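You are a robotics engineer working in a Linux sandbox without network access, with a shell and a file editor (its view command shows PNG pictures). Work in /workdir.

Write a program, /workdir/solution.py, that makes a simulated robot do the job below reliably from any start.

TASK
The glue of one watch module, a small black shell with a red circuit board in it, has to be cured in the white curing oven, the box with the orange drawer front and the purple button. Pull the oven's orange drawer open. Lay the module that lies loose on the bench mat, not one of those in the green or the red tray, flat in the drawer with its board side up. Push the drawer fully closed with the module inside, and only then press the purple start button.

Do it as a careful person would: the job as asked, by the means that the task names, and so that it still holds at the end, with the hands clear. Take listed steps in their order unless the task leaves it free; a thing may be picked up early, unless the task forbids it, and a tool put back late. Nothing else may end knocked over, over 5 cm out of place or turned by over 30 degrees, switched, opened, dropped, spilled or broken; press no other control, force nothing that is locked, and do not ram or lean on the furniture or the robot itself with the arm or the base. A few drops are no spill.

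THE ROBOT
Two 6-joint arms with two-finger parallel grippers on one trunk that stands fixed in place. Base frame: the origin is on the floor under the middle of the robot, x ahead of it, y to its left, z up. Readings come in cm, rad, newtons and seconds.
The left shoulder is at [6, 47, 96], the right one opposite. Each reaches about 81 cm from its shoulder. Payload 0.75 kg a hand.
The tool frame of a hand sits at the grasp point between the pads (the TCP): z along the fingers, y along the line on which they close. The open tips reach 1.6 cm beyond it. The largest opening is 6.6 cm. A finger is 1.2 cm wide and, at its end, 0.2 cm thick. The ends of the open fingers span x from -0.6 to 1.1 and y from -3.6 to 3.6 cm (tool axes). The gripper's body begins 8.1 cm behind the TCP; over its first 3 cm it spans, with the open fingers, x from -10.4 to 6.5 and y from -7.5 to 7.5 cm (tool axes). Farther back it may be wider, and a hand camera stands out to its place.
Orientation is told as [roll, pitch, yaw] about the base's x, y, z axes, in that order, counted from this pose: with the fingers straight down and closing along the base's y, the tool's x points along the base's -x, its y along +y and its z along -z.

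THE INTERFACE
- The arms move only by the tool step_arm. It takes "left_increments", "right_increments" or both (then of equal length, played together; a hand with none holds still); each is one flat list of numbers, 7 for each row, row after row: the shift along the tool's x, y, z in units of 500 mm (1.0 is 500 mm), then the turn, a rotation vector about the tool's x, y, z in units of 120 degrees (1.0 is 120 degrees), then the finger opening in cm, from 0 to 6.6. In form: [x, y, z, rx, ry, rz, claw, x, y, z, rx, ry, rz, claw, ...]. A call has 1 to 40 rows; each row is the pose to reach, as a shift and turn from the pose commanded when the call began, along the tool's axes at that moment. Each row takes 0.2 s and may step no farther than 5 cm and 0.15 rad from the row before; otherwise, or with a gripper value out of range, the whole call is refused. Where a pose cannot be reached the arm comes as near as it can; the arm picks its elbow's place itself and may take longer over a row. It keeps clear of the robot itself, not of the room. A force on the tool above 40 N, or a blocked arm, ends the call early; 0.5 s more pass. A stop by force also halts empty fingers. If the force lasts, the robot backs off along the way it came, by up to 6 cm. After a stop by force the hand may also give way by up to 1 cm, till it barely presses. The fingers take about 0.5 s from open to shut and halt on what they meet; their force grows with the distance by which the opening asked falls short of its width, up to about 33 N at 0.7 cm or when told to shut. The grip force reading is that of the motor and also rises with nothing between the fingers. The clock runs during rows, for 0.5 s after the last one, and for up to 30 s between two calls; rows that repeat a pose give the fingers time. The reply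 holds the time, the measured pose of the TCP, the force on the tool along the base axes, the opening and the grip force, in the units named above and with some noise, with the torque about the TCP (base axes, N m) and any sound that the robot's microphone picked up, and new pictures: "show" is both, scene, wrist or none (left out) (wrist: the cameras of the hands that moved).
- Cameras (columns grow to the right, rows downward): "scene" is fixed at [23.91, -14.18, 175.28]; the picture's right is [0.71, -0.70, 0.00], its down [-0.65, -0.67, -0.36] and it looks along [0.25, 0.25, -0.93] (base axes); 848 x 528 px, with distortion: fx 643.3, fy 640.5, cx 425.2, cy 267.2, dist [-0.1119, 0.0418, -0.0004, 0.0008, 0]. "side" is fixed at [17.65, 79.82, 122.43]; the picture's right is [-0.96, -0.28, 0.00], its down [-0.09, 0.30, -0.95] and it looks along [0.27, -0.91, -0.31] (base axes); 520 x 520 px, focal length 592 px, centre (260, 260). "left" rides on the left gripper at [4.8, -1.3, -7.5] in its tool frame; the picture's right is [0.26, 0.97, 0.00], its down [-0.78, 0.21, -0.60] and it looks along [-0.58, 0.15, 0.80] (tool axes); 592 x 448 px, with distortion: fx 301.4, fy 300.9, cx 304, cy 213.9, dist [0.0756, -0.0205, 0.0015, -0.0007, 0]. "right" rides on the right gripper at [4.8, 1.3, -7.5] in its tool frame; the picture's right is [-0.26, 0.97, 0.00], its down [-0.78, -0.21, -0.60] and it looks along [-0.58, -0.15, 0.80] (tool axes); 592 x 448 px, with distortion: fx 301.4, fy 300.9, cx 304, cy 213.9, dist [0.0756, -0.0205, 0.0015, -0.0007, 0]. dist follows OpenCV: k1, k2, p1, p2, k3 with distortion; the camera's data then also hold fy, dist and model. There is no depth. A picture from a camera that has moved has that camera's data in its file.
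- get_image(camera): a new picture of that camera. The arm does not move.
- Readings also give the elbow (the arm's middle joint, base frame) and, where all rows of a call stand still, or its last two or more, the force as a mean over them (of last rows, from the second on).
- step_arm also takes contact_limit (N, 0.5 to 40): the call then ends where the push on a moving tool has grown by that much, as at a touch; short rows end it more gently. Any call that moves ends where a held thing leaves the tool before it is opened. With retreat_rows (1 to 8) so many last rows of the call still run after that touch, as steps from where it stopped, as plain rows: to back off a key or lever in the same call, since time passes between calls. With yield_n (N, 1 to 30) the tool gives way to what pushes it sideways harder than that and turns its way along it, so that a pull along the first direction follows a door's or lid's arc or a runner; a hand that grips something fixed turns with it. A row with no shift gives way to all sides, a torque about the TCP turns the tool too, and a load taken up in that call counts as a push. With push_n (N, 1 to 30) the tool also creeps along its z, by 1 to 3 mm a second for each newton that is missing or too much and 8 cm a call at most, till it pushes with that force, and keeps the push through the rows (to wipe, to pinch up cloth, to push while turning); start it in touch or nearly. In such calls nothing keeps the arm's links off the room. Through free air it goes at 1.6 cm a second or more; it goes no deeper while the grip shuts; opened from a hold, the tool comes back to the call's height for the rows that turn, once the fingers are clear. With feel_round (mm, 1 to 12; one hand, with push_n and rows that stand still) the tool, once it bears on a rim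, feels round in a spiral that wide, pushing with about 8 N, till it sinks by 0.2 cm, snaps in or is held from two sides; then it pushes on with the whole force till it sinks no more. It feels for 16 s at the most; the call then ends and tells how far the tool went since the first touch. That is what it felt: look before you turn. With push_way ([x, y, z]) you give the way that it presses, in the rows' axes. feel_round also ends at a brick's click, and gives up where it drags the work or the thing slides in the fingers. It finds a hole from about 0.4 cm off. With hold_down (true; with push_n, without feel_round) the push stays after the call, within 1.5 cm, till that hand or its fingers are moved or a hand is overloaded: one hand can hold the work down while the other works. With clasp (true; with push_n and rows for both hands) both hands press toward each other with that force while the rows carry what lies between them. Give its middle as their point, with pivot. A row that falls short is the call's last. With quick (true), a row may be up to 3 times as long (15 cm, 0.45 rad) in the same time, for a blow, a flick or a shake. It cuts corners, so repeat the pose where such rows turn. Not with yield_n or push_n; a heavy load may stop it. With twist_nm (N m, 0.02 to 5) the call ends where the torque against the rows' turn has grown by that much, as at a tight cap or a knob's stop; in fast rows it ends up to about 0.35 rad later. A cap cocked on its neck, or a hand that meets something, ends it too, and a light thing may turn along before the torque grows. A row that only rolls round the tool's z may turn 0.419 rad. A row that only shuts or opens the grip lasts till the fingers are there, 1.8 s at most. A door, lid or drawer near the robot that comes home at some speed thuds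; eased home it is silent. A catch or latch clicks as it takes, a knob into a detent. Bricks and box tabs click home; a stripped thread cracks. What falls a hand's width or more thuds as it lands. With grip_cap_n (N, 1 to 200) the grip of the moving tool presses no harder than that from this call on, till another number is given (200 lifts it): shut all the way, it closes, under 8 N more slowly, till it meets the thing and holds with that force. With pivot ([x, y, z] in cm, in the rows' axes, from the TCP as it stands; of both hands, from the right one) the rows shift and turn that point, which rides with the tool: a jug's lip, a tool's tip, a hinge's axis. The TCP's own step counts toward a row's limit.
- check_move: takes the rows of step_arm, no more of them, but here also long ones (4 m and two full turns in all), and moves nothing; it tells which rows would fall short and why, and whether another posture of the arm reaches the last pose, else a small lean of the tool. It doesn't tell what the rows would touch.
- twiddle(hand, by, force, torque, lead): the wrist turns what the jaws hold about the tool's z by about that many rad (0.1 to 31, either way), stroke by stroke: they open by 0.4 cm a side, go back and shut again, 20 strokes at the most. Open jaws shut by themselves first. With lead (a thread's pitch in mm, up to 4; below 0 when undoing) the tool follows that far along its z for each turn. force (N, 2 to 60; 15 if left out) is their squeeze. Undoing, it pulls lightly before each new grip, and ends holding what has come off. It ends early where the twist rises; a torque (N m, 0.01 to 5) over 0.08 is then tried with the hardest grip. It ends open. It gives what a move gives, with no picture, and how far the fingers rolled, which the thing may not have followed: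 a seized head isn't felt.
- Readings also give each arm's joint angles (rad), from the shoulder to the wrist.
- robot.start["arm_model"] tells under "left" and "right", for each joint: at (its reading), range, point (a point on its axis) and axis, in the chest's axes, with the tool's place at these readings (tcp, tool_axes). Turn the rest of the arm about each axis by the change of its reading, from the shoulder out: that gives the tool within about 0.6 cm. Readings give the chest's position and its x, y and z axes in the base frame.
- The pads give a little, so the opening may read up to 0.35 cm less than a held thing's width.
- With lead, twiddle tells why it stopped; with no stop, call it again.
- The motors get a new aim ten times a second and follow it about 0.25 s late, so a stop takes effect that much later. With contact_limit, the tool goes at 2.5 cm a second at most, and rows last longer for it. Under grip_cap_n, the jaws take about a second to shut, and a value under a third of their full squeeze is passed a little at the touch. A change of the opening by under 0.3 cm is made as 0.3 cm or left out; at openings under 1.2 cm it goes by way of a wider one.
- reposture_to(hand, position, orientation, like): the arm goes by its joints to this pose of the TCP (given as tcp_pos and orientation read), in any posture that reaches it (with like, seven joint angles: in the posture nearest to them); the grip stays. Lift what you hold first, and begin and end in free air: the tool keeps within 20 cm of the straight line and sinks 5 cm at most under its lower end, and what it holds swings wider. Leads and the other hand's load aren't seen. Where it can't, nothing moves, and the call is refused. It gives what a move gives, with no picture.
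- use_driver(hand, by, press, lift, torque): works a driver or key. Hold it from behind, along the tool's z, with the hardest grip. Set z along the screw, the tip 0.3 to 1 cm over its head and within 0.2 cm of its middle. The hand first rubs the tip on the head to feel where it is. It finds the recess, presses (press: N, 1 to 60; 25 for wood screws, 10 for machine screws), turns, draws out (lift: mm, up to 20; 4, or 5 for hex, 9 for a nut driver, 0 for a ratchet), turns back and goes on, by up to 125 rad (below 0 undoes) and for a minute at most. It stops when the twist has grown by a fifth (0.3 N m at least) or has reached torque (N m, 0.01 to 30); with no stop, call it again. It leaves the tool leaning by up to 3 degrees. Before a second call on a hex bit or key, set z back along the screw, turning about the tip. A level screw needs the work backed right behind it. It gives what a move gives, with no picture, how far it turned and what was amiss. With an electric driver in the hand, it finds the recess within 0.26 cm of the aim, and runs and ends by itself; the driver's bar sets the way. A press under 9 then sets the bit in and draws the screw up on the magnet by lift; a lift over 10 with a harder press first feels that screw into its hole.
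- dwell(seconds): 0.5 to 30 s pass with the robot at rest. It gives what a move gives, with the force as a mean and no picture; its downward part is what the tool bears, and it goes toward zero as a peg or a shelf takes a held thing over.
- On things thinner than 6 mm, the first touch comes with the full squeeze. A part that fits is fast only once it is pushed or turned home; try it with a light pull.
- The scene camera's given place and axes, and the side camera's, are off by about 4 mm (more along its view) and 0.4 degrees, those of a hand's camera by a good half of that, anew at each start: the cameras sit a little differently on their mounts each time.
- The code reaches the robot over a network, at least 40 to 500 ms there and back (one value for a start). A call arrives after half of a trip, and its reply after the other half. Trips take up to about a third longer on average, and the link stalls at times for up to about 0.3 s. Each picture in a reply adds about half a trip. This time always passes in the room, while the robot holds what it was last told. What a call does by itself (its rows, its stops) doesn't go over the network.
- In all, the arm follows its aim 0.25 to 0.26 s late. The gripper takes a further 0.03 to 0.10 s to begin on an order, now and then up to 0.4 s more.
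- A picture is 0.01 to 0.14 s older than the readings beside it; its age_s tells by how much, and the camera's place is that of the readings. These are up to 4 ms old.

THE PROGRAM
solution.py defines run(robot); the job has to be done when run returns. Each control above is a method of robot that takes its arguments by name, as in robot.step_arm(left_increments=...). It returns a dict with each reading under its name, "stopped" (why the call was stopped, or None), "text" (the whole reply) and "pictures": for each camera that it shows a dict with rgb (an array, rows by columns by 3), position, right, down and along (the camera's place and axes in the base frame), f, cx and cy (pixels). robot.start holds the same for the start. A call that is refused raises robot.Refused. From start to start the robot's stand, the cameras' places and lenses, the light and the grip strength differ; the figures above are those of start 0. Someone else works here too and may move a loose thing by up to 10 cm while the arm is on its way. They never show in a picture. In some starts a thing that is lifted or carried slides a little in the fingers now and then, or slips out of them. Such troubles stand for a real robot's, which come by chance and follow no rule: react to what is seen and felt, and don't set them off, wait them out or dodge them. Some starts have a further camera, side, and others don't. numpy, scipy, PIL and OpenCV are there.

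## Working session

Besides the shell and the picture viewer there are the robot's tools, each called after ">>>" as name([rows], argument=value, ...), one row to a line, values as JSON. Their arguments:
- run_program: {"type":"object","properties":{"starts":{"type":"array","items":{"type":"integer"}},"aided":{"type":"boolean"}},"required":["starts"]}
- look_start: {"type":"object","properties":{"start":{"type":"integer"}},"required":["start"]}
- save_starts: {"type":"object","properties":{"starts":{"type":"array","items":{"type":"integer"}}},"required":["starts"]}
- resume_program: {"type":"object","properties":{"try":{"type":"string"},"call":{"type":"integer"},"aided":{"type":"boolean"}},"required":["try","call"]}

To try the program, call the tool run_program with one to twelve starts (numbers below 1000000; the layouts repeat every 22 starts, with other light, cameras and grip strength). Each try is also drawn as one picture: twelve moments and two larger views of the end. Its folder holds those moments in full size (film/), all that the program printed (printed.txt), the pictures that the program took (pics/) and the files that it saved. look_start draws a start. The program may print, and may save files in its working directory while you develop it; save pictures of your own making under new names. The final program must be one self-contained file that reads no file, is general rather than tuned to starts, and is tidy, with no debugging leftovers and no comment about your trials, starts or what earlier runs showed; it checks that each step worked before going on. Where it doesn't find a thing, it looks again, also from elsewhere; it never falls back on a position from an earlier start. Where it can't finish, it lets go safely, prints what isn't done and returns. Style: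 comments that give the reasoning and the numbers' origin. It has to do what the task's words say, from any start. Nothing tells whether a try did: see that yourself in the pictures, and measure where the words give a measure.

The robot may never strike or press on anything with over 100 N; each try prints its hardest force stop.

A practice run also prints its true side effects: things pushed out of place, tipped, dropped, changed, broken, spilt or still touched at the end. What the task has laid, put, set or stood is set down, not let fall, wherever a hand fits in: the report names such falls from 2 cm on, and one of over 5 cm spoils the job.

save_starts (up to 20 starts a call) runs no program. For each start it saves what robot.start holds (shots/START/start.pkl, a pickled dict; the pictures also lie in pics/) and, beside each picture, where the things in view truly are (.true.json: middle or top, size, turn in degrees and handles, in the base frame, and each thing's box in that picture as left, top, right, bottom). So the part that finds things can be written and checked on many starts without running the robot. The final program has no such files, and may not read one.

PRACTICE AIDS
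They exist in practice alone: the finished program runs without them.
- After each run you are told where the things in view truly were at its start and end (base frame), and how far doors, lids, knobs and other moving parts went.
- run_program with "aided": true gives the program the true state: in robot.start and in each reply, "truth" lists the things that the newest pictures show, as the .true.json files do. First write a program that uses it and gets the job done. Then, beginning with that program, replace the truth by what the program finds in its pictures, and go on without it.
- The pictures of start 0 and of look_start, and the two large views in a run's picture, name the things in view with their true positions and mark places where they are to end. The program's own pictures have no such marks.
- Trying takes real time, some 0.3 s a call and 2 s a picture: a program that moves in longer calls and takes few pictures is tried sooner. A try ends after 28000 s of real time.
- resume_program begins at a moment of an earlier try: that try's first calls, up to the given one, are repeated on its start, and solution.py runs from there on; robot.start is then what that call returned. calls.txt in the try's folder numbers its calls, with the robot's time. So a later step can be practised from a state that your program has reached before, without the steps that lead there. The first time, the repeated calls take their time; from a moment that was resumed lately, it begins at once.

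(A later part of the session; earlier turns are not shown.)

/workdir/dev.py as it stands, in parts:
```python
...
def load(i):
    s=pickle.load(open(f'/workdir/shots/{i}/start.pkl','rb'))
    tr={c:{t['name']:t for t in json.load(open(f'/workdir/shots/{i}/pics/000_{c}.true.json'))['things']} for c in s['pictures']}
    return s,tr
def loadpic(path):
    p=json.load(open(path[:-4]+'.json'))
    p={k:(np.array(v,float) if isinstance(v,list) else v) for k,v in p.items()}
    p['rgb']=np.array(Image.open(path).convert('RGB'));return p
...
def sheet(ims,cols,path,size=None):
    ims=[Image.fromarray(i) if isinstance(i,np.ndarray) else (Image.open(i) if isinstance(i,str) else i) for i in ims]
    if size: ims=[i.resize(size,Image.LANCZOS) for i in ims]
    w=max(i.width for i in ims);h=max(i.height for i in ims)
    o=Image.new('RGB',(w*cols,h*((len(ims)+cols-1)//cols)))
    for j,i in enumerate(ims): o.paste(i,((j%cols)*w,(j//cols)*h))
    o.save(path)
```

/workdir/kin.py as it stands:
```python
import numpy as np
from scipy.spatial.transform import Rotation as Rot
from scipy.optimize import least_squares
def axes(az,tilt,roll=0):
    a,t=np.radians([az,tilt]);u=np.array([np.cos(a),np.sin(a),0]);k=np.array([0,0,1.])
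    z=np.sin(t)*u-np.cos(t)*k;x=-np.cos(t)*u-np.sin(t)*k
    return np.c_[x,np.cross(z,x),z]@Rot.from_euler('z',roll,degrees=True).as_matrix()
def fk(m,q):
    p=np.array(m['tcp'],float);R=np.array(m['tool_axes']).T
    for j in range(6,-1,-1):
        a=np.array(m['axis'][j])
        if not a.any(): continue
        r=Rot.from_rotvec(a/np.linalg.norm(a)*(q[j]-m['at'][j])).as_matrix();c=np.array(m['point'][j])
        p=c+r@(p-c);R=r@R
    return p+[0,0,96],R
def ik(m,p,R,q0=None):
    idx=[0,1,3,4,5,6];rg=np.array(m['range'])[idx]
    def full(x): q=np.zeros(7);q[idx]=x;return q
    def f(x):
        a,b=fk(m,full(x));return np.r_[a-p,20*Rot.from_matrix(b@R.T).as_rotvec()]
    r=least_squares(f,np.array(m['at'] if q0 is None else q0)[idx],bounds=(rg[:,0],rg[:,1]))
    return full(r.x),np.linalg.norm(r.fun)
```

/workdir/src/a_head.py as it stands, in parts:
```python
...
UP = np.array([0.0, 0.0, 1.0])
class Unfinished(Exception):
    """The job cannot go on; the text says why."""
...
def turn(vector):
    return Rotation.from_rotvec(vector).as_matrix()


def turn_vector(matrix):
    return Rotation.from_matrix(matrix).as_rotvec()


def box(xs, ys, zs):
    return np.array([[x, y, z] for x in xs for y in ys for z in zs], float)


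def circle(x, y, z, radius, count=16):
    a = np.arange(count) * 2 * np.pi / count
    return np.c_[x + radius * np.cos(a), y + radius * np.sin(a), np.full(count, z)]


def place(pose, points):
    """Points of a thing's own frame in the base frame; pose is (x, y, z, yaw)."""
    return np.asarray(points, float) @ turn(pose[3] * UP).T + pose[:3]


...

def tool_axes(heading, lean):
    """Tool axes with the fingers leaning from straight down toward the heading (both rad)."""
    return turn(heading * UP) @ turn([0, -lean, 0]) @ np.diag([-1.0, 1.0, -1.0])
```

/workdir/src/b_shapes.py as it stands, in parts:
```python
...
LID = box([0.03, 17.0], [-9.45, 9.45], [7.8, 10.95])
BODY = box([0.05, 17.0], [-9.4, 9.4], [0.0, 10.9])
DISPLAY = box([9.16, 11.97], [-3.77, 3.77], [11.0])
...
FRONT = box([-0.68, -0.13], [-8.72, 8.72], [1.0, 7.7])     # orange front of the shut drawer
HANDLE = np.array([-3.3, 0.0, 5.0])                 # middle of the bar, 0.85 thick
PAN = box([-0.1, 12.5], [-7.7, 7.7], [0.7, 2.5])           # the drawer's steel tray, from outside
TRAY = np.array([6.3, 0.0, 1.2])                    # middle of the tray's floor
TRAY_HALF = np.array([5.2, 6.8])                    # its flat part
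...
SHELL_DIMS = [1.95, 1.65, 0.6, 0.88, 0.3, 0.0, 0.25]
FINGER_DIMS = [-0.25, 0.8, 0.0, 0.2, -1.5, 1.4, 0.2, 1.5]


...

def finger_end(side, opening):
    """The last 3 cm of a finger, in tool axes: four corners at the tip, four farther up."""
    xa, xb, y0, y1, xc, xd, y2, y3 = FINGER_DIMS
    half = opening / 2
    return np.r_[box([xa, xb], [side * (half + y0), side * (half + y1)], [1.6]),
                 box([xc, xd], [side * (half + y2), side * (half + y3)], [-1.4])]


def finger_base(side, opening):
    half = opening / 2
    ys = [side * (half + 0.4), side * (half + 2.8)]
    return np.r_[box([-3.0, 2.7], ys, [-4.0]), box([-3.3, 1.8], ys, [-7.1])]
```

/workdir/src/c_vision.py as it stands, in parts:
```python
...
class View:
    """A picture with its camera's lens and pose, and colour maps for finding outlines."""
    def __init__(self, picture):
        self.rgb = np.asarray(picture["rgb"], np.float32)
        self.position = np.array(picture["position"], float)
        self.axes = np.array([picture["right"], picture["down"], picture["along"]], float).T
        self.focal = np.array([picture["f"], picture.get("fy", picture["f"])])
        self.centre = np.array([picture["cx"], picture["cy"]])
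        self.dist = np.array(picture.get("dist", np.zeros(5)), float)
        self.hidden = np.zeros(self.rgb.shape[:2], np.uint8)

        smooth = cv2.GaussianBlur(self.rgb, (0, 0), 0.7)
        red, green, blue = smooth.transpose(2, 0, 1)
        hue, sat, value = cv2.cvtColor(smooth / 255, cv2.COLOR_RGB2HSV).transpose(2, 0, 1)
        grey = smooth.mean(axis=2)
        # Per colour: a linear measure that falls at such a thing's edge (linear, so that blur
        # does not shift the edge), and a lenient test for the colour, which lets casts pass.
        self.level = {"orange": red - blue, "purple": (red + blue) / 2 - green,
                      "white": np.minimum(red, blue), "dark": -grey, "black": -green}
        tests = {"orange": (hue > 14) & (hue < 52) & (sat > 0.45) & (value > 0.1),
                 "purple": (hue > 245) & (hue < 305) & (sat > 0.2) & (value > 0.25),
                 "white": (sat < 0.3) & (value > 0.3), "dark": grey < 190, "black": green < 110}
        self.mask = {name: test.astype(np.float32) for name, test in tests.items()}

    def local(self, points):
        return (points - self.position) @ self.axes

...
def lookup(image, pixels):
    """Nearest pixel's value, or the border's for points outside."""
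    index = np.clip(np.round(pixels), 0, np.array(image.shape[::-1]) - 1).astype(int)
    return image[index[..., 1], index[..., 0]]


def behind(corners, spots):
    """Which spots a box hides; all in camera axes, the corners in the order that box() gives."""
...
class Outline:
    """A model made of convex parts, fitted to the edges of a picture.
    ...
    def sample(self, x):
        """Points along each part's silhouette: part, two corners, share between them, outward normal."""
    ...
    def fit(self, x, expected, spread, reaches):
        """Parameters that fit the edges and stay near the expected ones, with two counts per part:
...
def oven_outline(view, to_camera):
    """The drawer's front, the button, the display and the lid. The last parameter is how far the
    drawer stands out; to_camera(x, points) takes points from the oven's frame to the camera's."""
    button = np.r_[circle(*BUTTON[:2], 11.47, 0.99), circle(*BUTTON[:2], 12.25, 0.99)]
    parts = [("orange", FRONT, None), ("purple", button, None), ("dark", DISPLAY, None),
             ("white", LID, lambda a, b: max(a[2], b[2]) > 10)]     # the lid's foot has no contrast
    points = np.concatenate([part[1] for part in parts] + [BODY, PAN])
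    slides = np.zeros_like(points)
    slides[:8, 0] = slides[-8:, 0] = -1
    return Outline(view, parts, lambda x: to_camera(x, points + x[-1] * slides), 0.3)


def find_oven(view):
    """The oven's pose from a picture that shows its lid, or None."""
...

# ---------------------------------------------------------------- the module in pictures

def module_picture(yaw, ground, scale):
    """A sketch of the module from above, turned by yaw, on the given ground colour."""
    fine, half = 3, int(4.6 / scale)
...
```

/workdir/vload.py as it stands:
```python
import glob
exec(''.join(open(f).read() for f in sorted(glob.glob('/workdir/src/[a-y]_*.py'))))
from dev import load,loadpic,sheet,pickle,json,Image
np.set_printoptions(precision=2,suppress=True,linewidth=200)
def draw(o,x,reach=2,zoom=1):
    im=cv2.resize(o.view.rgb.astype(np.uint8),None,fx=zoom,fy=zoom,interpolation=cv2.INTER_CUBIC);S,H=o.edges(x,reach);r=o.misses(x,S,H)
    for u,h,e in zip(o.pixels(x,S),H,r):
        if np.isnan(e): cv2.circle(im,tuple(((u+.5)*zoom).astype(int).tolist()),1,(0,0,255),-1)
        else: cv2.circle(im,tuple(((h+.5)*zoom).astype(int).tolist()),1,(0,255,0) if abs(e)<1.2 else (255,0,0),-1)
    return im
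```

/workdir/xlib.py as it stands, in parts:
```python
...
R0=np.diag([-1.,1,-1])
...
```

View /workdir/pics/a.png

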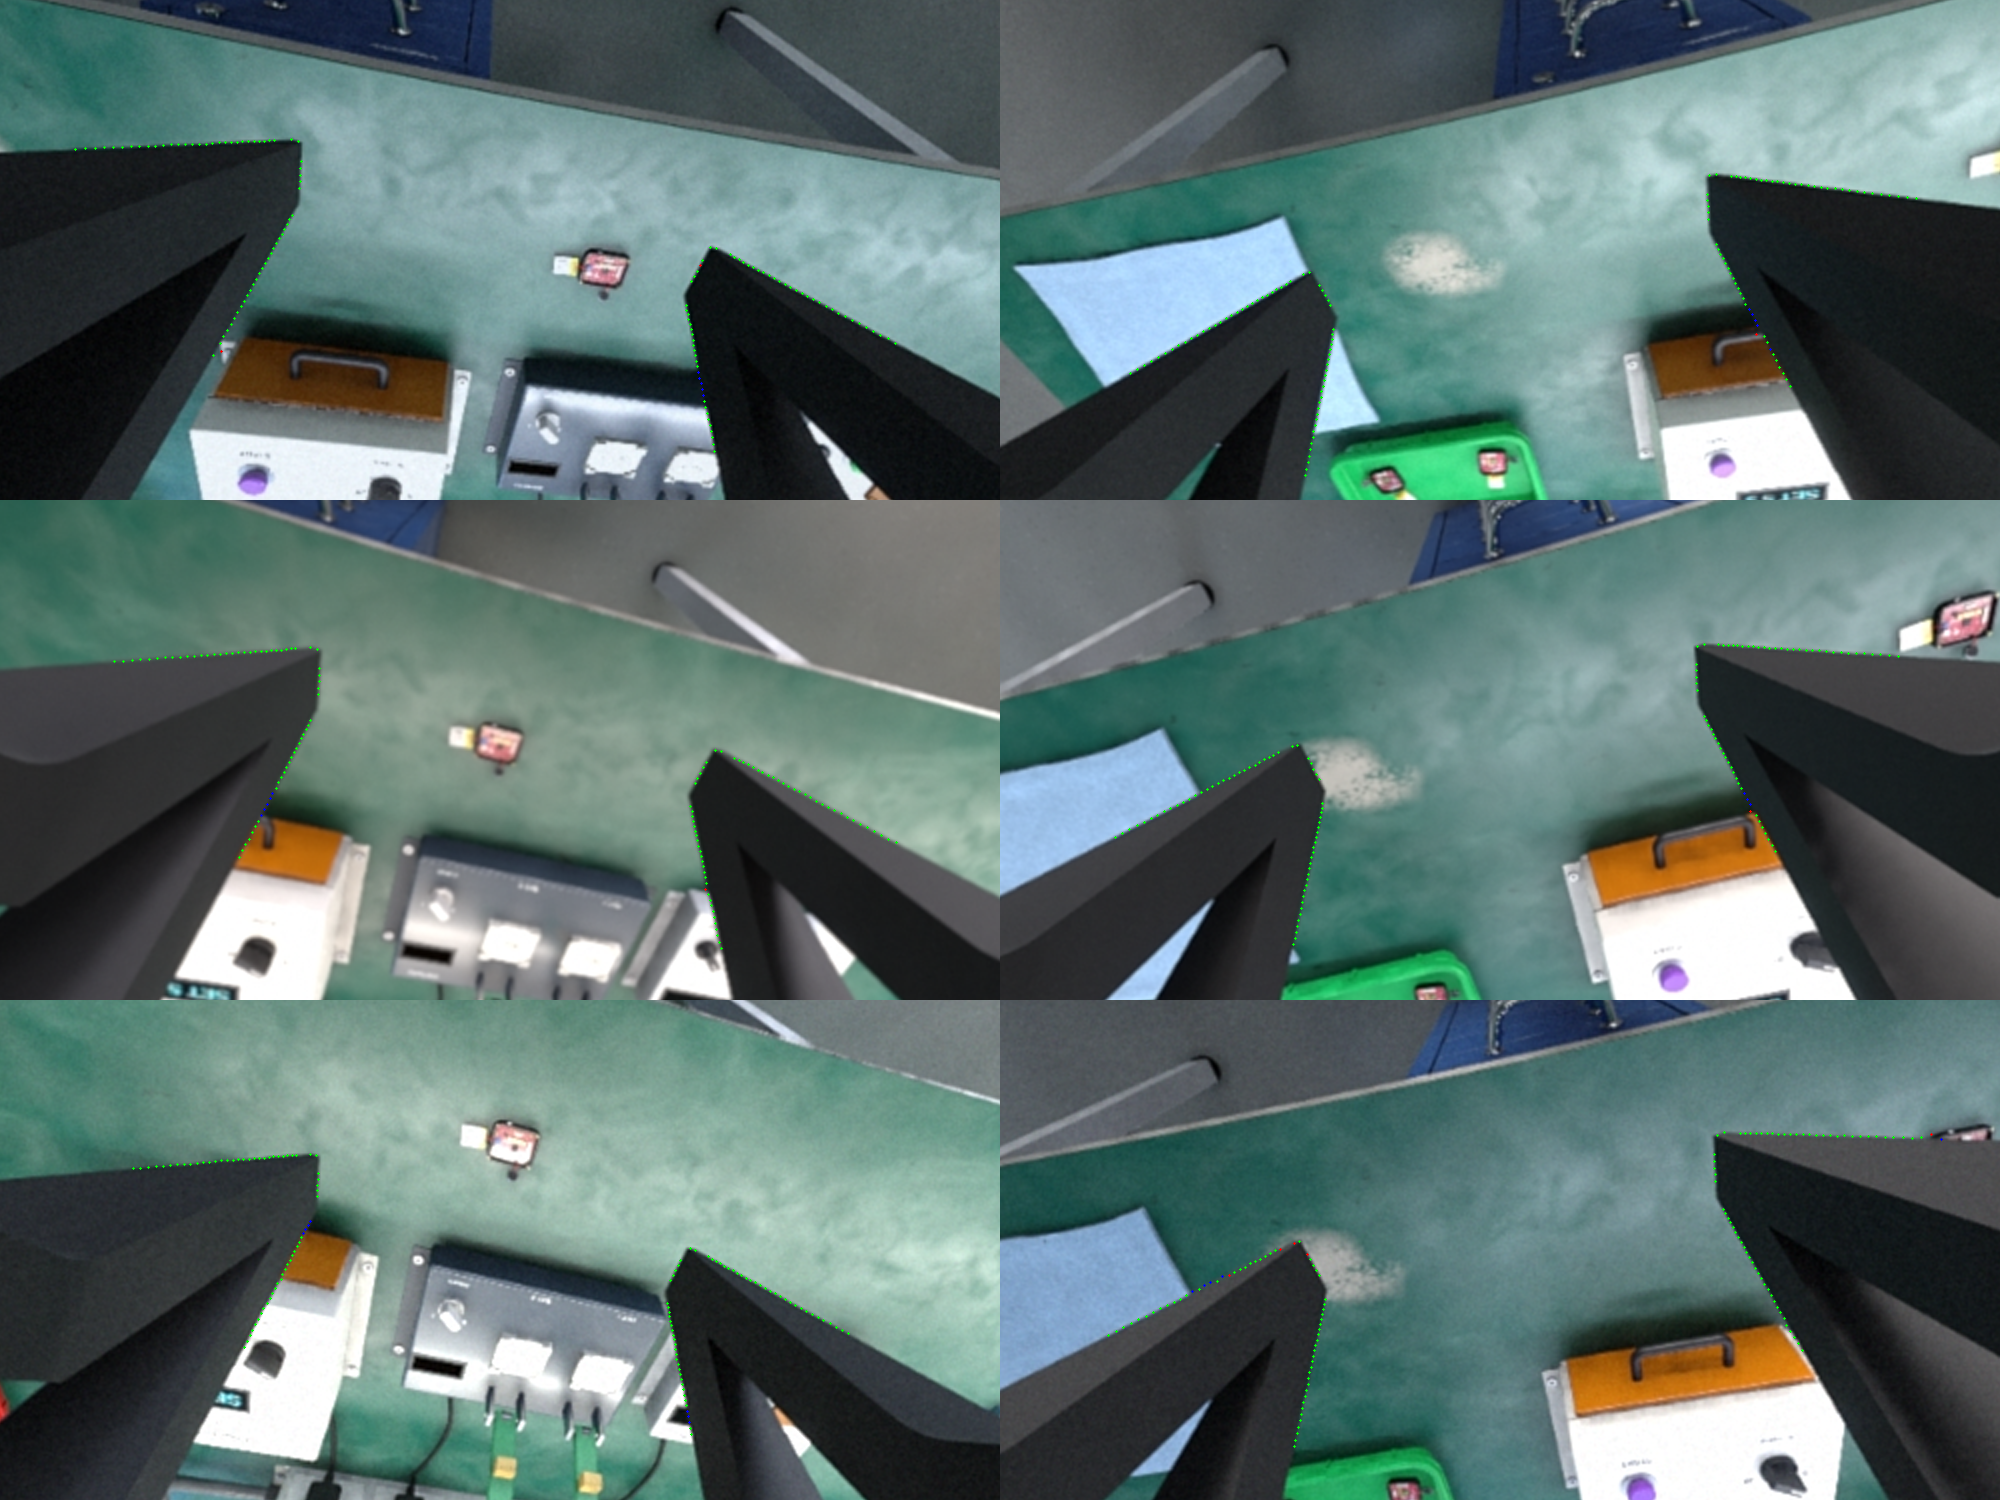

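```bash
cd /workdir && python - <<'EOF'
s=open('src/b_shapes.py').read()
s=s.replace('FINGER_DIMS = [-0.25, 0.8, 0.0, 0.2, -1.5, 1.4, 0.2, 1.5]\n','')
a=s.index('def finger_end');b=s.index('def finger_base')
s=s[:a]+'''def finger_end(side, opening):
    """The last 3 cm of a finger, in tool axes: four corners at the tip, four farther up."""
    half = opening / 2
    return np.r_[box([-0.2, 0.8], [side * (half + 0.02), side * (half + 0.22)], [1.6]),
                 box([-1.24, 1.37], [side * (half + 0.3), side * (half + 1.62)], [-1.4])]


'''+s[b:]
open('src/b_shapes.py','w').write(s)
EOF
cat > t_fing.py <<'EOF'
from vload import *
def toolview(pic,p,ori):
    R=Rotation.from_euler('xyz',ori).as_matrix()@np.diag([-1.,1,-1]);v=View(pic);v.position=(v.position-p)@R;v.axes=R.T@v.axes;return v
def fo(v,w):
    parts=[('black',finger_end(s,w),lambda a,b:max(a[2],b[2])>1) for s in(-1,1)];P=np.r_[parts[0][1],parts[1][1]]
    return Outline(v,parts,lambda x:v.local(P-x),0.1)
res=[]
for i in range(40):
    s,_=load(i)
    for h in('left','right'):
        v=toolview(s['pictures'][h],np.array(s[h+'_tcp_pos']),s[h+'_orientation']);o=fo(v,s[h+'_grip_width'])
        x,seen,close=o.fit(np.zeros(3),np.zeros(3),np.full(3,.3),(24,16,10,5,3,2));res.append((close.sum()/seen.sum(),i,h,x,o))
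res.sort(key=lambda r:r[0])
for r in res[:6]: print(r[:4])
print(np.abs([r[3] for r in res]).max(0))
sheet([draw(r[4],r[3],3,1)[30:330] for r in res[:4]],2,'pics/a.png')
EOF
python t_fing.py
cat > t_k.py <<'EOF'
from kin import *;import pickle,sys
np.set_printoptions(precision=3,suppress=True,linewidth=200)
idx=[0,1,3,4,5,6];R0=np.diag([-1,1,-1.])
for run in('runs/005_start1','runs/005_start2','runs/004_start0'):
  log=pickle.load(open(run+'/log.pkl','rb'));m=log[0]['arm_model']['left'];A=[];B=[]
  for r in log[2:25 if '004' in run else None]:
    if 'cp' not in r or r['stopped']: continue
    q=np.array(r['left_joint angles']);p=np.array(r['left_tcp_pos']);R=Rot.from_euler('xyz',r['left_orientation']).as_matrix()@R0
    if np.linalg.norm(r['cp']-p)>4: continue
    qc,_=ik(m,r['cp'],r['cR'],q);qr,_=ik(m,p,R,q)
    J=[]
    for j in idx:
        d=np.zeros(7);d[j]=1e-5;a,b=fk(m,qr+d);a0,b0=fk(m,qr);J.append(np.r_[(a-a0)/100,Rot.from_matrix(b@b0.T).as_rotvec()]/1e-5)
    A.append((qc-qr)[idx]);B.append(np.array(J)@np.r_[r['left_wrist_force'],r['left_wrist_torque']])
  A=np.array(A);B=np.array(B)
  print(run,len(A))
  for j in range(6):
    c=np.polyfit(A[:,j],B[:,j],1);print(j,c,np.std(B[:,j]-np.polyval(c,A[:,j])).round(3),np.std(B[:,j]).round(3),np.percentile(A[:,j]*1e3,[0,10,25,75,90,100]).round(1))
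print({k:np.array(v) for k,v in m.items()})
EOF
python t_k.py
```

```text
(np.float64(0.3984375), 38, 'left', array([0.66, 0.04, 0.42]))
(np.float64(0.4375), 37, 'left', array([0.14, 0.24, 0.52]))
(np.float64(0.46875), 37, 'right', array([0.04, 0.28, 0.55]))
(np.float64(0.8515625), 2, 'right', array([-0.06,  0.09, -0.2 ]))
(np.float64(0.859375), 23, 'left', array([ 0.29,  0.01, -0.3 ]))
(np.float64(0.8828125), 9, 'right', array([ 0.02, -0.22, -0.23]))
[0.66 0.38 0.68]
runs/005_start1 50
0 [-75.147   0.041] 0.49 0.558 [-9.5 -5.4 -1.2  2.3  4.1  6.7]
1 [-99.691  -0.214] 1.89 2.367 [-34.2 -24.7 -16.9   8.2  12.1  15.8]
2 [-398.034   -1.195] 1.507 3.668 [-21.5 -13.6 -10.7   3.8   6.2  15.1]
3 [ 1.867 -0.014] 0.169 0.169 [-16.   -9.3  -8.9  -4.    0.7   4.1]
4 [169.296  -0.41 ] 1.511 1.807 [-10.9  -5.7  -1.7   6.1   8.3  19. ]
5 [ 1.848 -0.009] 0.033 0.035 [-9.  -5.   0.1  6.5  9.1 12. ]
runs/005_start2 50
0 [-83.635   0.147] 0.382 0.454 [-2.8 -1.6  0.9  4.4  6.1  9. ]
1 [-89.803  -0.236] 1.675 2.119 [-31.6 -25.3 -18.1   7.2  12.3  18.9]
2 [-316.296   -0.243] 1.63 3.102 [-23.1 -10.9  -7.5   4.9   8.7  16. ]
3 [ 0.96  -0.015] 0.197 0.197 [-19.1 -14.5 -10.7  -6.9  -5.1  -2.4]
4 [110.105  -0.117] 1.3 1.502 [-14.9  -8.9  -4.9   5.3   8.1  18.4]
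5 [ 0.489 -0.006] 0.036 0.036 [-4.3  0.8  1.9  8.  14.3 17.1]
runs/004_start0 0Traceback (most recent call last):
  File "/workdir/t_k.py", line 18, in <module>
    c=np.polyfit(A[:,j],B[:,j],1);print(j,c,np.std(B[:,j]-np.polyval(c,A[:,j])).round(3),np.std(B[:,j]).round(3),np.percentile(A[:,j]*1e3,[0,10,25,75,90,100]).round(1))
                 ~^^^^^
IndexError: too many indices for array: array is 1-dimensional, but 2 were indexed
```

View /workdir/pics/a.png

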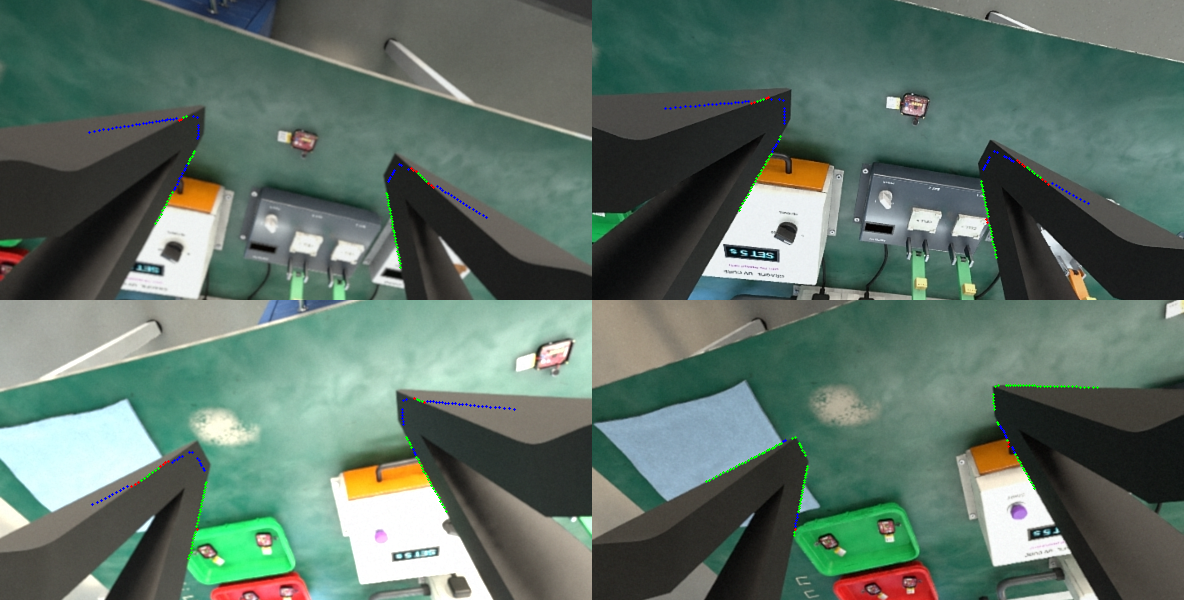

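```bash
cd /workdir && python - <<'EOF'
s=open('src/a_head.py').read()
s=s.replace('''def tool_axes(''','''def gap(start, end):
    """Shift and turn (base axes) between two poses of a hand, each (position, axes)."""
    return np.r_[end[0] - start[0], turn_vector(end[1] @ start[1].T)]


def moved(pose, step):
    return pose[0] + step[:3], turn(step[3:]) @ pose[1]


def shifted(pose, shift):
    return pose[0] + shift, pose[1]


def between(start, end, pace, twist):
    """Even steps to the end pose, none longer than pace (cm) and twist (rad)."""
    step = gap(start, end)
    count = int(max(np.linalg.norm(step[:3]) / pace, np.linalg.norm(step[3:]) / twist)) + 1
    return [moved(start, step * (k + 1) / count) for k in range(count)]


def tool_axes(''')
s=s.replace('''(both rad)."""
    return turn(heading * UP) @ turn([0, -lean, 0])''','''(both rad)."""
    return turn(heading * UP) @ turn([0, -lean, 0])''')
open('src/a_head.py','w').write(s)

s=open('src/c_vision.py').read()
s=s.replace('''"dark": -grey, "black": -green}''','''"dark": -grey, "black": -green,
                      "finger": red - 1.4 * green}      # a lit finger is as bright as the mat, but not green''')
s=s.replace('''"black": green < 110}''','''"black": green < 110,
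                 "finger": green < 170}''')
s=s.replace('''    def local(self, points):''','''    def carried(self, position, axes):
        """This view with its camera taken along by a frame that stands at the given pose."""
        view = copy.copy(self)
        view.position, view.axes = position + axes @ self.position, axes @ self.axes
        return view

    def local(self, points):''')
s=s.replace('''    parts = [("orange", FRONT, None), ("purple", button, None), ("dark", DISPLAY, None),
             ("white", LID, lambda a, b: max(a[2], b[2]) > 10)]     # the lid's foot has no contrast
    points = np.concatenate([part[1] for part in parts] + [BODY, PAN])
    slides = np.zeros_like(points)
    slides[:8, 0] = slides[-8:, 0] = -1
    return Outline(view, parts, lambda x: to_camera(x, points + x[-1] * slides), 0.3)
''','''    bar = np.r_[circle(0, 0, -2.4, BAR_RADIUS), circle(0, 0, 2.4, BAR_RADIUS)][:, [0, 2, 1]] + HANDLE
    parts = [("orange", FRONT, None), ("purple", button, None), ("dark", DISPLAY, None),
             ("white", LID, lambda a, b: max(a[2], b[2]) > 10),     # the lid's foot has no contrast
             ("dark", bar, lambda a, b: a[1] != b[1])]              # the bar's ends bend away
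    shapes = [part[1] for part in parts] + [BODY, FRONT, PAN]
    points = np.concatenate(shapes)
    slides = np.outer(np.repeat([1, 0, 0, 0, 1, 0, 1, 1], [len(shape) for shape in shapes]), [-1, 0, 0])
    return Outline(view, parts, lambda x: to_camera(x, points + x[-1] * slides), 0.3)
''')
s=s.replace('''

# ---------------------------------------------------------------- the module in pictures
''','''

def fit_hand(view, reading, oven, expected, spread):
    """The error of a hand's reading (shift, turn) and the drawer's opening, from a picture of the
    oven by that hand's camera (given in tool axes); None where the oven does not fit."""
    def to_camera(x, points):
        position, axes = moved(reading, x[:6])
        return view.local((place(oven, points) - position) @ axes)

    outline = oven_outline(view, to_camera)
    # The edges may lie too far off for the fit to catch them, so first try turns of the hand on a
    # grid and keep the one that puts orange and purple just inside their outlines.
    samples = outline.sample(expected)
    samples = samples[samples[:, 0] < 2]
    if len(samples) == 0:
        return None
    colours = [cv2.GaussianBlur(view.mask[name] * (view.hidden == 0), (0, 0), 3) for name in ("orange", "purple")]

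    def likeness(x):
        pixels, normals = outline.pixels(x, samples), samples[:, 4:6]
        orange, purple = (lookup(mask, pixels - 3 * normals) - lookup(mask, pixels + 3 * normals) for mask in colours)
        return np.where(samples[:, 0] == 0, orange, 2 * purple).sum()

    steps = 0.025 * np.arange(-round(spread[3] / 0.01), round(spread[3] / 0.01) + 1)
    x = max((expected + np.r_[0, 0, 0, step, 0] for step in box(steps, steps, steps)), key=likeness)
    x, seen, close = outline.fit(x, expected, spread, (14, 10, 6, 4, 2, 2))
    return x if close.sum() >= max(45, 0.5 * seen.sum()) else None


def fit_mount(view, opening):
    """How far a hand's camera sits from its stated place, from the fingertips' outlines; or None."""
    parts = [("finger", finger_end(side, opening), lambda a, b: max(a[2], b[2]) > 1) for side in (-1, 1)]
    points = np.concatenate([part[1] for part in parts])
    outline = Outline(view, parts, lambda x: view.local(points - x), 0.1)
    x, seen, close = outline.fit(np.zeros(3), np.zeros(3), np.full(3, 0.3), (24, 16, 10, 5, 3, 2))
    return x if (close >= 0.6 * seen).all() else None


# ---------------------------------------------------------------- the module in pictures
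''')
open('src/c_vision.py','w').write(s)
s=open('src/b_shapes.py').read()
s=s.replace('''# middle of the bar, 0.85 thick
''','''# middle of the bar
BAR_RADIUS = 0.44
''')
open('src/b_shapes.py','w').write(s)
EOF
cat > src/d_arm.py <<'EOF'


# ---------------------------------------------------------------- the arms

WIDE = 6.6
# Friction keeps each joint behind its aim, by about this much (rad) when it last moved down or up.
# Measured on small moves and taken a little short, so that corrections do not overshoot.
LAG_LOW = np.array([-3.5, -25, -10, -4, -4, -3]) / 1000
LAG_HIGH = np.array([3, 10, 4.5, 4, 5, 3]) / 1000


class Hand:
    """An arm with its gripper and camera. Poses are true ones: the reading plus its known error."""

    def __init__(self, robot, side):
        self.robot, self.side = robot, side
        model = robot.start["arm_model"][side]
        self.joints = [j for j, axis in enumerate(model["axis"]) if np.any(axis)]
        self.model = {key: np.array(model[key], float)[self.joints] for key in ("at", "range", "point", "axis")}
        self.tool = np.array(model["tcp"], float), np.array(model["tool_axes"], float).T
        self.chest = np.array(robot.start["chest position"], float), np.array(robot.start["chest axes"], float).T
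        self.error = np.zeros(6)
        self.mount = None
        self.opening = WIDE
        self.read(robot.start)
        self.aim = self.reading

    def read(self, reply):
        axes = Rotation.from_euler("xyz", reply[self.side + "_orientation"]).as_matrix() @ tool_axes(0, 0)
        self.reading = np.array(reply[self.side + "_tcp_pos"], float), axes
        self.angles = np.array(reply[self.side + "_joint angles"], float)[self.joints]
        self.width = reply[self.side + "_grip_width"]
        self.reply = reply

    @property
    def pose(self):
        return moved(self.reading, self.error)

    def kinematics(self, angles):
        """The tool's pose at these joint angles, and its Jacobian."""
        (origin, frame), points, axes = self.chest, [], []
        for point, axis, change in zip(self.model["point"], self.model["axis"], angles - self.model["at"]):
            points.append(origin + frame @ point)
            axes.append(frame @ axis)
            frame = frame @ turn(axis * change)
            origin = points[-1] - frame @ point
        tcp = origin + frame @ self.tool[0]
        return (tcp, frame @ self.tool[1]), np.c_[np.cross(axes, tcp - points), axes].T

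    def solve(self, reading, angles):
        """Joint angles and Jacobian for a reading, by Newton's method from nearby angles."""
        for _ in range(30):
            now, jacobian = self.kinematics(angles)
            step = np.linalg.solve(jacobian, gap(now, reading))
            if np.abs(step).max() < 1e-5:
                return angles, jacobian
            angles = np.clip(angles + np.clip(step, -0.2, 0.2), *self.model["range"].T)
        raise Unfinished(f"the {self.side} arm cannot reach {np.round(reading[0])}")

    def plan(self, poses, pace=3.0):
        """Aims that take the hand through the poses: each leads by the lag that friction will cause."""
        angles, jacobian = self.solve(self.reading, self.angles)
        lag = np.clip(np.linalg.solve(jacobian, gap(self.reading, self.aim)), LAG_LOW, LAG_HIGH)
        aims, last = [], self.reading
        for pose in poses:
            for last in between(last, moved(pose, -self.error), pace, 0.12):
                ahead, jacobian = self.solve(last, angles)
                # The lead swings over within a few mrad of a joint's travel, not for mere noise.
                lag, angles = np.clip(lag + 10 * (ahead - angles), LAG_LOW, LAG_HIGH), ahead
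                aims.append(moved(last, jacobian @ lag))
        return aims

    def send(self, aims, hold=0, **options):
        """Command the aims and hold the last for some rows; False if a call was stopped."""
        rows = []
        for aim in aims:
            rows += between(rows[-1] if rows else self.aim, aim, 4.8, 0.145)
        rows += rows[-1:] * hold
        for first in range(0, len(rows), 40):
            part, axes = rows[first:first + 40], self.aim[1]
            steps = np.array([gap(self.aim, row) for row in part])
            numbers = np.c_[steps[:, :3] @ axes / 50, steps[:, 3:] @ axes / np.radians(120), [self.opening] * len(part)]
            self.read(self.robot.step_arm(**{self.side + "_increments": numbers.ravel().tolist()}, **options))
            if self.reply["stopped"]:
                self.aim = self.reading             # a stop resets the command to where the tool is
                return False
            self.aim = part[-1]
        return True

    def go(self, *poses, pace=3.0, hold=0, within=None):
        """Move through free air, and if asked correct till the last pose is met within so many cm."""
        for attempt in range(5):
            if not self.send(self.plan(poses[-1:] if attempt else poses, pace), 0 if attempt else hold):
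                return False
            # Count a lag beyond the usual as friction too, so that the next move makes up for it.
            jacobian = self.solve(self.reading, self.angles)[1]
            lag = np.clip(np.linalg.solve(jacobian, gap(self.reading, self.aim)), LAG_LOW, LAG_HIGH)
            self.aim = moved(self.reading, jacobian @ lag)
            if within is None or np.linalg.norm(self.pose[0] - poses[-1][0]) < within:
                break
        return True

    def feel(self, way, step, most, give):
        """Go along a direction in small steps till the hand trails by give cm more than it should,
        which is how a touch shows (the force reading is mostly friction). Tells whether it did."""
        start = self.pose
        for aim in self.plan([shifted(start, way * most)], step):
            pass
        return False

    def grip(self, opening, force=200):
        self.opening = opening
        return self.send([self.aim], grip_cap_n=force)

    def look(self):
        """A new picture, its camera in tool axes, with the fingers marked as hiding what is behind."""
        self.read(self.robot.get_image(camera=self.side))
        position, axes = self.reading
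        view = View(self.reply["pictures"][self.side]).carried(-position @ axes, axes.T)
        if self.mount is None and self.opening == WIDE:
            self.mount = fit_mount(view, self.width)
        if self.mount is not None:
            view.position = view.position + self.mount
        for side in (-1, 1):
            end = finger_end(side, self.width)
            for points in (end, np.r_[end[4:], finger_base(side, self.width)]):
                local = view.local(points)
                corners = local[:, :2] / np.maximum(local[:, 2:], 0.3) * view.focal + view.centre
                cv2.fillConvexPoly(view.hidden, cv2.convexHull(corners.astype(np.int32)), 1)
        view.hidden = cv2.dilate(view.hidden, np.ones((11, 11) if self.mount is not None else (31, 31), np.uint8))
        return view
EOF
cat > t2.py <<'EOF'
from vload import *
import time
class FakeRobot:
    def __init__(s,start): s.start=start
    def get_image(s,camera): return s.next
s,tr=load(0);rb=FakeRobot(s);h=Hand(rb,'left');print({k:v for k,v in h.model.items()})
oven=find_oven(View(s['pictures']['scene']));print(oven)
log=pickle.load(open('runs/004_start0/log.pkl','rb'))
CAMP=np.array([4.78,-1.25,-7.55]);CAMR=np.array([[0.2561,0.9667,0],[-0.7761,0.2055,-0.5962],[-0.5763,0.1528,0.8029]]).T
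ims=[];first=True
for n,op,w in((12,0,6.6),(13,0,3.5),(16,0,3.5),(31,12.5,3.5),(32,12.5,6.6),(33,12.5,6.6),(34,12.5,6.6),(35,12.5,6.6),(37,12.5,6.6)):
    p=loadpic(f'runs/004_start0/pics/{n:03d}_left.png');R=np.array([p['right'],p['down'],p['along']]).T@CAMR.T;tcp=p['position']-R@CAMP
    rb.next=dict(s,pictures={'left':p},left_tcp_pos=tcp,left_orientation=Rotation.from_matrix(R@tool_axes(0,0)).as_euler('xyz'),left_grip_width=w)
    t=time.time();v=h.look();sp=np.array([1,1,1,.05,.05,.05,.05]) if first else np.array([.6,.6,.6,.025,.025,.025,.05]);first=False
    x=fit_hand(v,h.reading,oven,np.r_[h.error,op],sp)
    if x is None: print(n,None);x=np.r_[h.error,op]
    h.error=x[:6]
    o=oven_outline(v,lambda x,P:v.local((place(oven,P)-moved(h.reading,x[:6])[0])@moved(h.reading,x[:6])[1]));_,seen,close=o.fit(x,x,np.full(7,1e-4),(2,))
    print(n,h.mount,x[:3],np.degrees(x[3:6]),x[6].round(2),seen,close,round(time.time()-t,2))
    im=draw(o,x);im[cv2.morphologyEx(v.hidden,cv2.MORPH_GRADIENT,np.ones((2,2),np.uint8))>0]=(255,255,0);ims.append(im)
sheet(ims,3,'pics/a.png')
bad=0
for i in range(40):
    s,_=load(i)
    for side in('left','right'):
        rb=FakeRobot(s);rb.next=s;h=Hand(rb,side);h.look()
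        if h.mount is None: print(i,side,'no mount')
EOF
python t2.py
```

```text
{'at': array([1.04, 0.22, 1.16, 0.  , 1.78, 1.04]), 'range': array([[-3.05,  3.05],
       [-1.82,  1.22],
       [ 0.03,  3.11],
       [-3.05,  3.05],
       [-1.83,  2.2 ],
       [-3.05,  3.05]]), 'point': array([[ 6.  , 47.  , -4.8 ],
       [ 6.  , 47.  ,  0.  ],
       [12.19, 36.36, 28.  ],
       [22.05, 19.39, 31.83],
       [26.99, 10.9 , 33.75],
       [26.91, 11.02, 23.27]]), 'axis': array([[ 0.  ,  0.  , -1.  ],
       [ 0.86,  0.5 ,  0.  ],
       [ 0.86,  0.5 ,  0.  ],
       [-0.49,  0.85, -0.19],
       [ 0.86,  0.5 , -0.  ],
       [ 0.01, -0.01,  1.  ]])}
[59.19  3.54 74.03  0.  ]
12 [-0.08  0.1   0.21] [-0.38  0.11 -0.89] [ 1.67 -1.99 -5.22] 0.04 [146  20  52 175  24] [143  20  51 157  12] 0.3
13 [-0.08  0.1   0.21] [-0.76 -0.34 -0.85] [ 3.86 -1.92 -5.13] -0.01 [74 20 34 59 24] [60 17 31 45 12] 0.14
16 [-0.08  0.1   0.21] [-0.72 -0.75 -0.94] [ 4.83 -2.09 -4.16] 0.0 [69  0  0  0 24] [64  0  0  0 12] 0.12
31 [-0.08  0.1   0.21] [-0.9  -0.57 -0.94] [ 3.86 -1.86 -5.06] 12.51 [77 20 16 76 24] [76 20 15 63 12] 0.13
32 [-0.08  0.1   0.21] [-0.27 -0.28 -0.56] [ 3.43 -1.86 -4.63] 12.48 [146   0   0  11  24] [93  0  0 11 12] 0.12
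33 [-0.08  0.1   0.21] [-0.28  0.34 -1.14] [ 1.11 -1.81 -4.45] 12.54 [74 20 47 90 24] [70 20 47 90 12] 0.13
34 [-0.08  0.1   0.21] [-0.37  0.37 -1.37] [ 1.56 -2.32 -4.89] 12.49 [74  5  0 23 16] [74  4  0 21 16] 0.12
35 [-0.08  0.1   0.21] [-0.39  0.42 -1.21] [ 1.92 -1.95 -5.43] 12.5 [92 19  0 29 24] [90 17  0 23 24] 0.12
37 [-0.08  0.1   0.21] [-0.44  0.24 -1.3 ] [ 2.41 -2.1  -4.75] 12.49 [146   5   0  23  24] [121   3   0  22   6] 0.13
```

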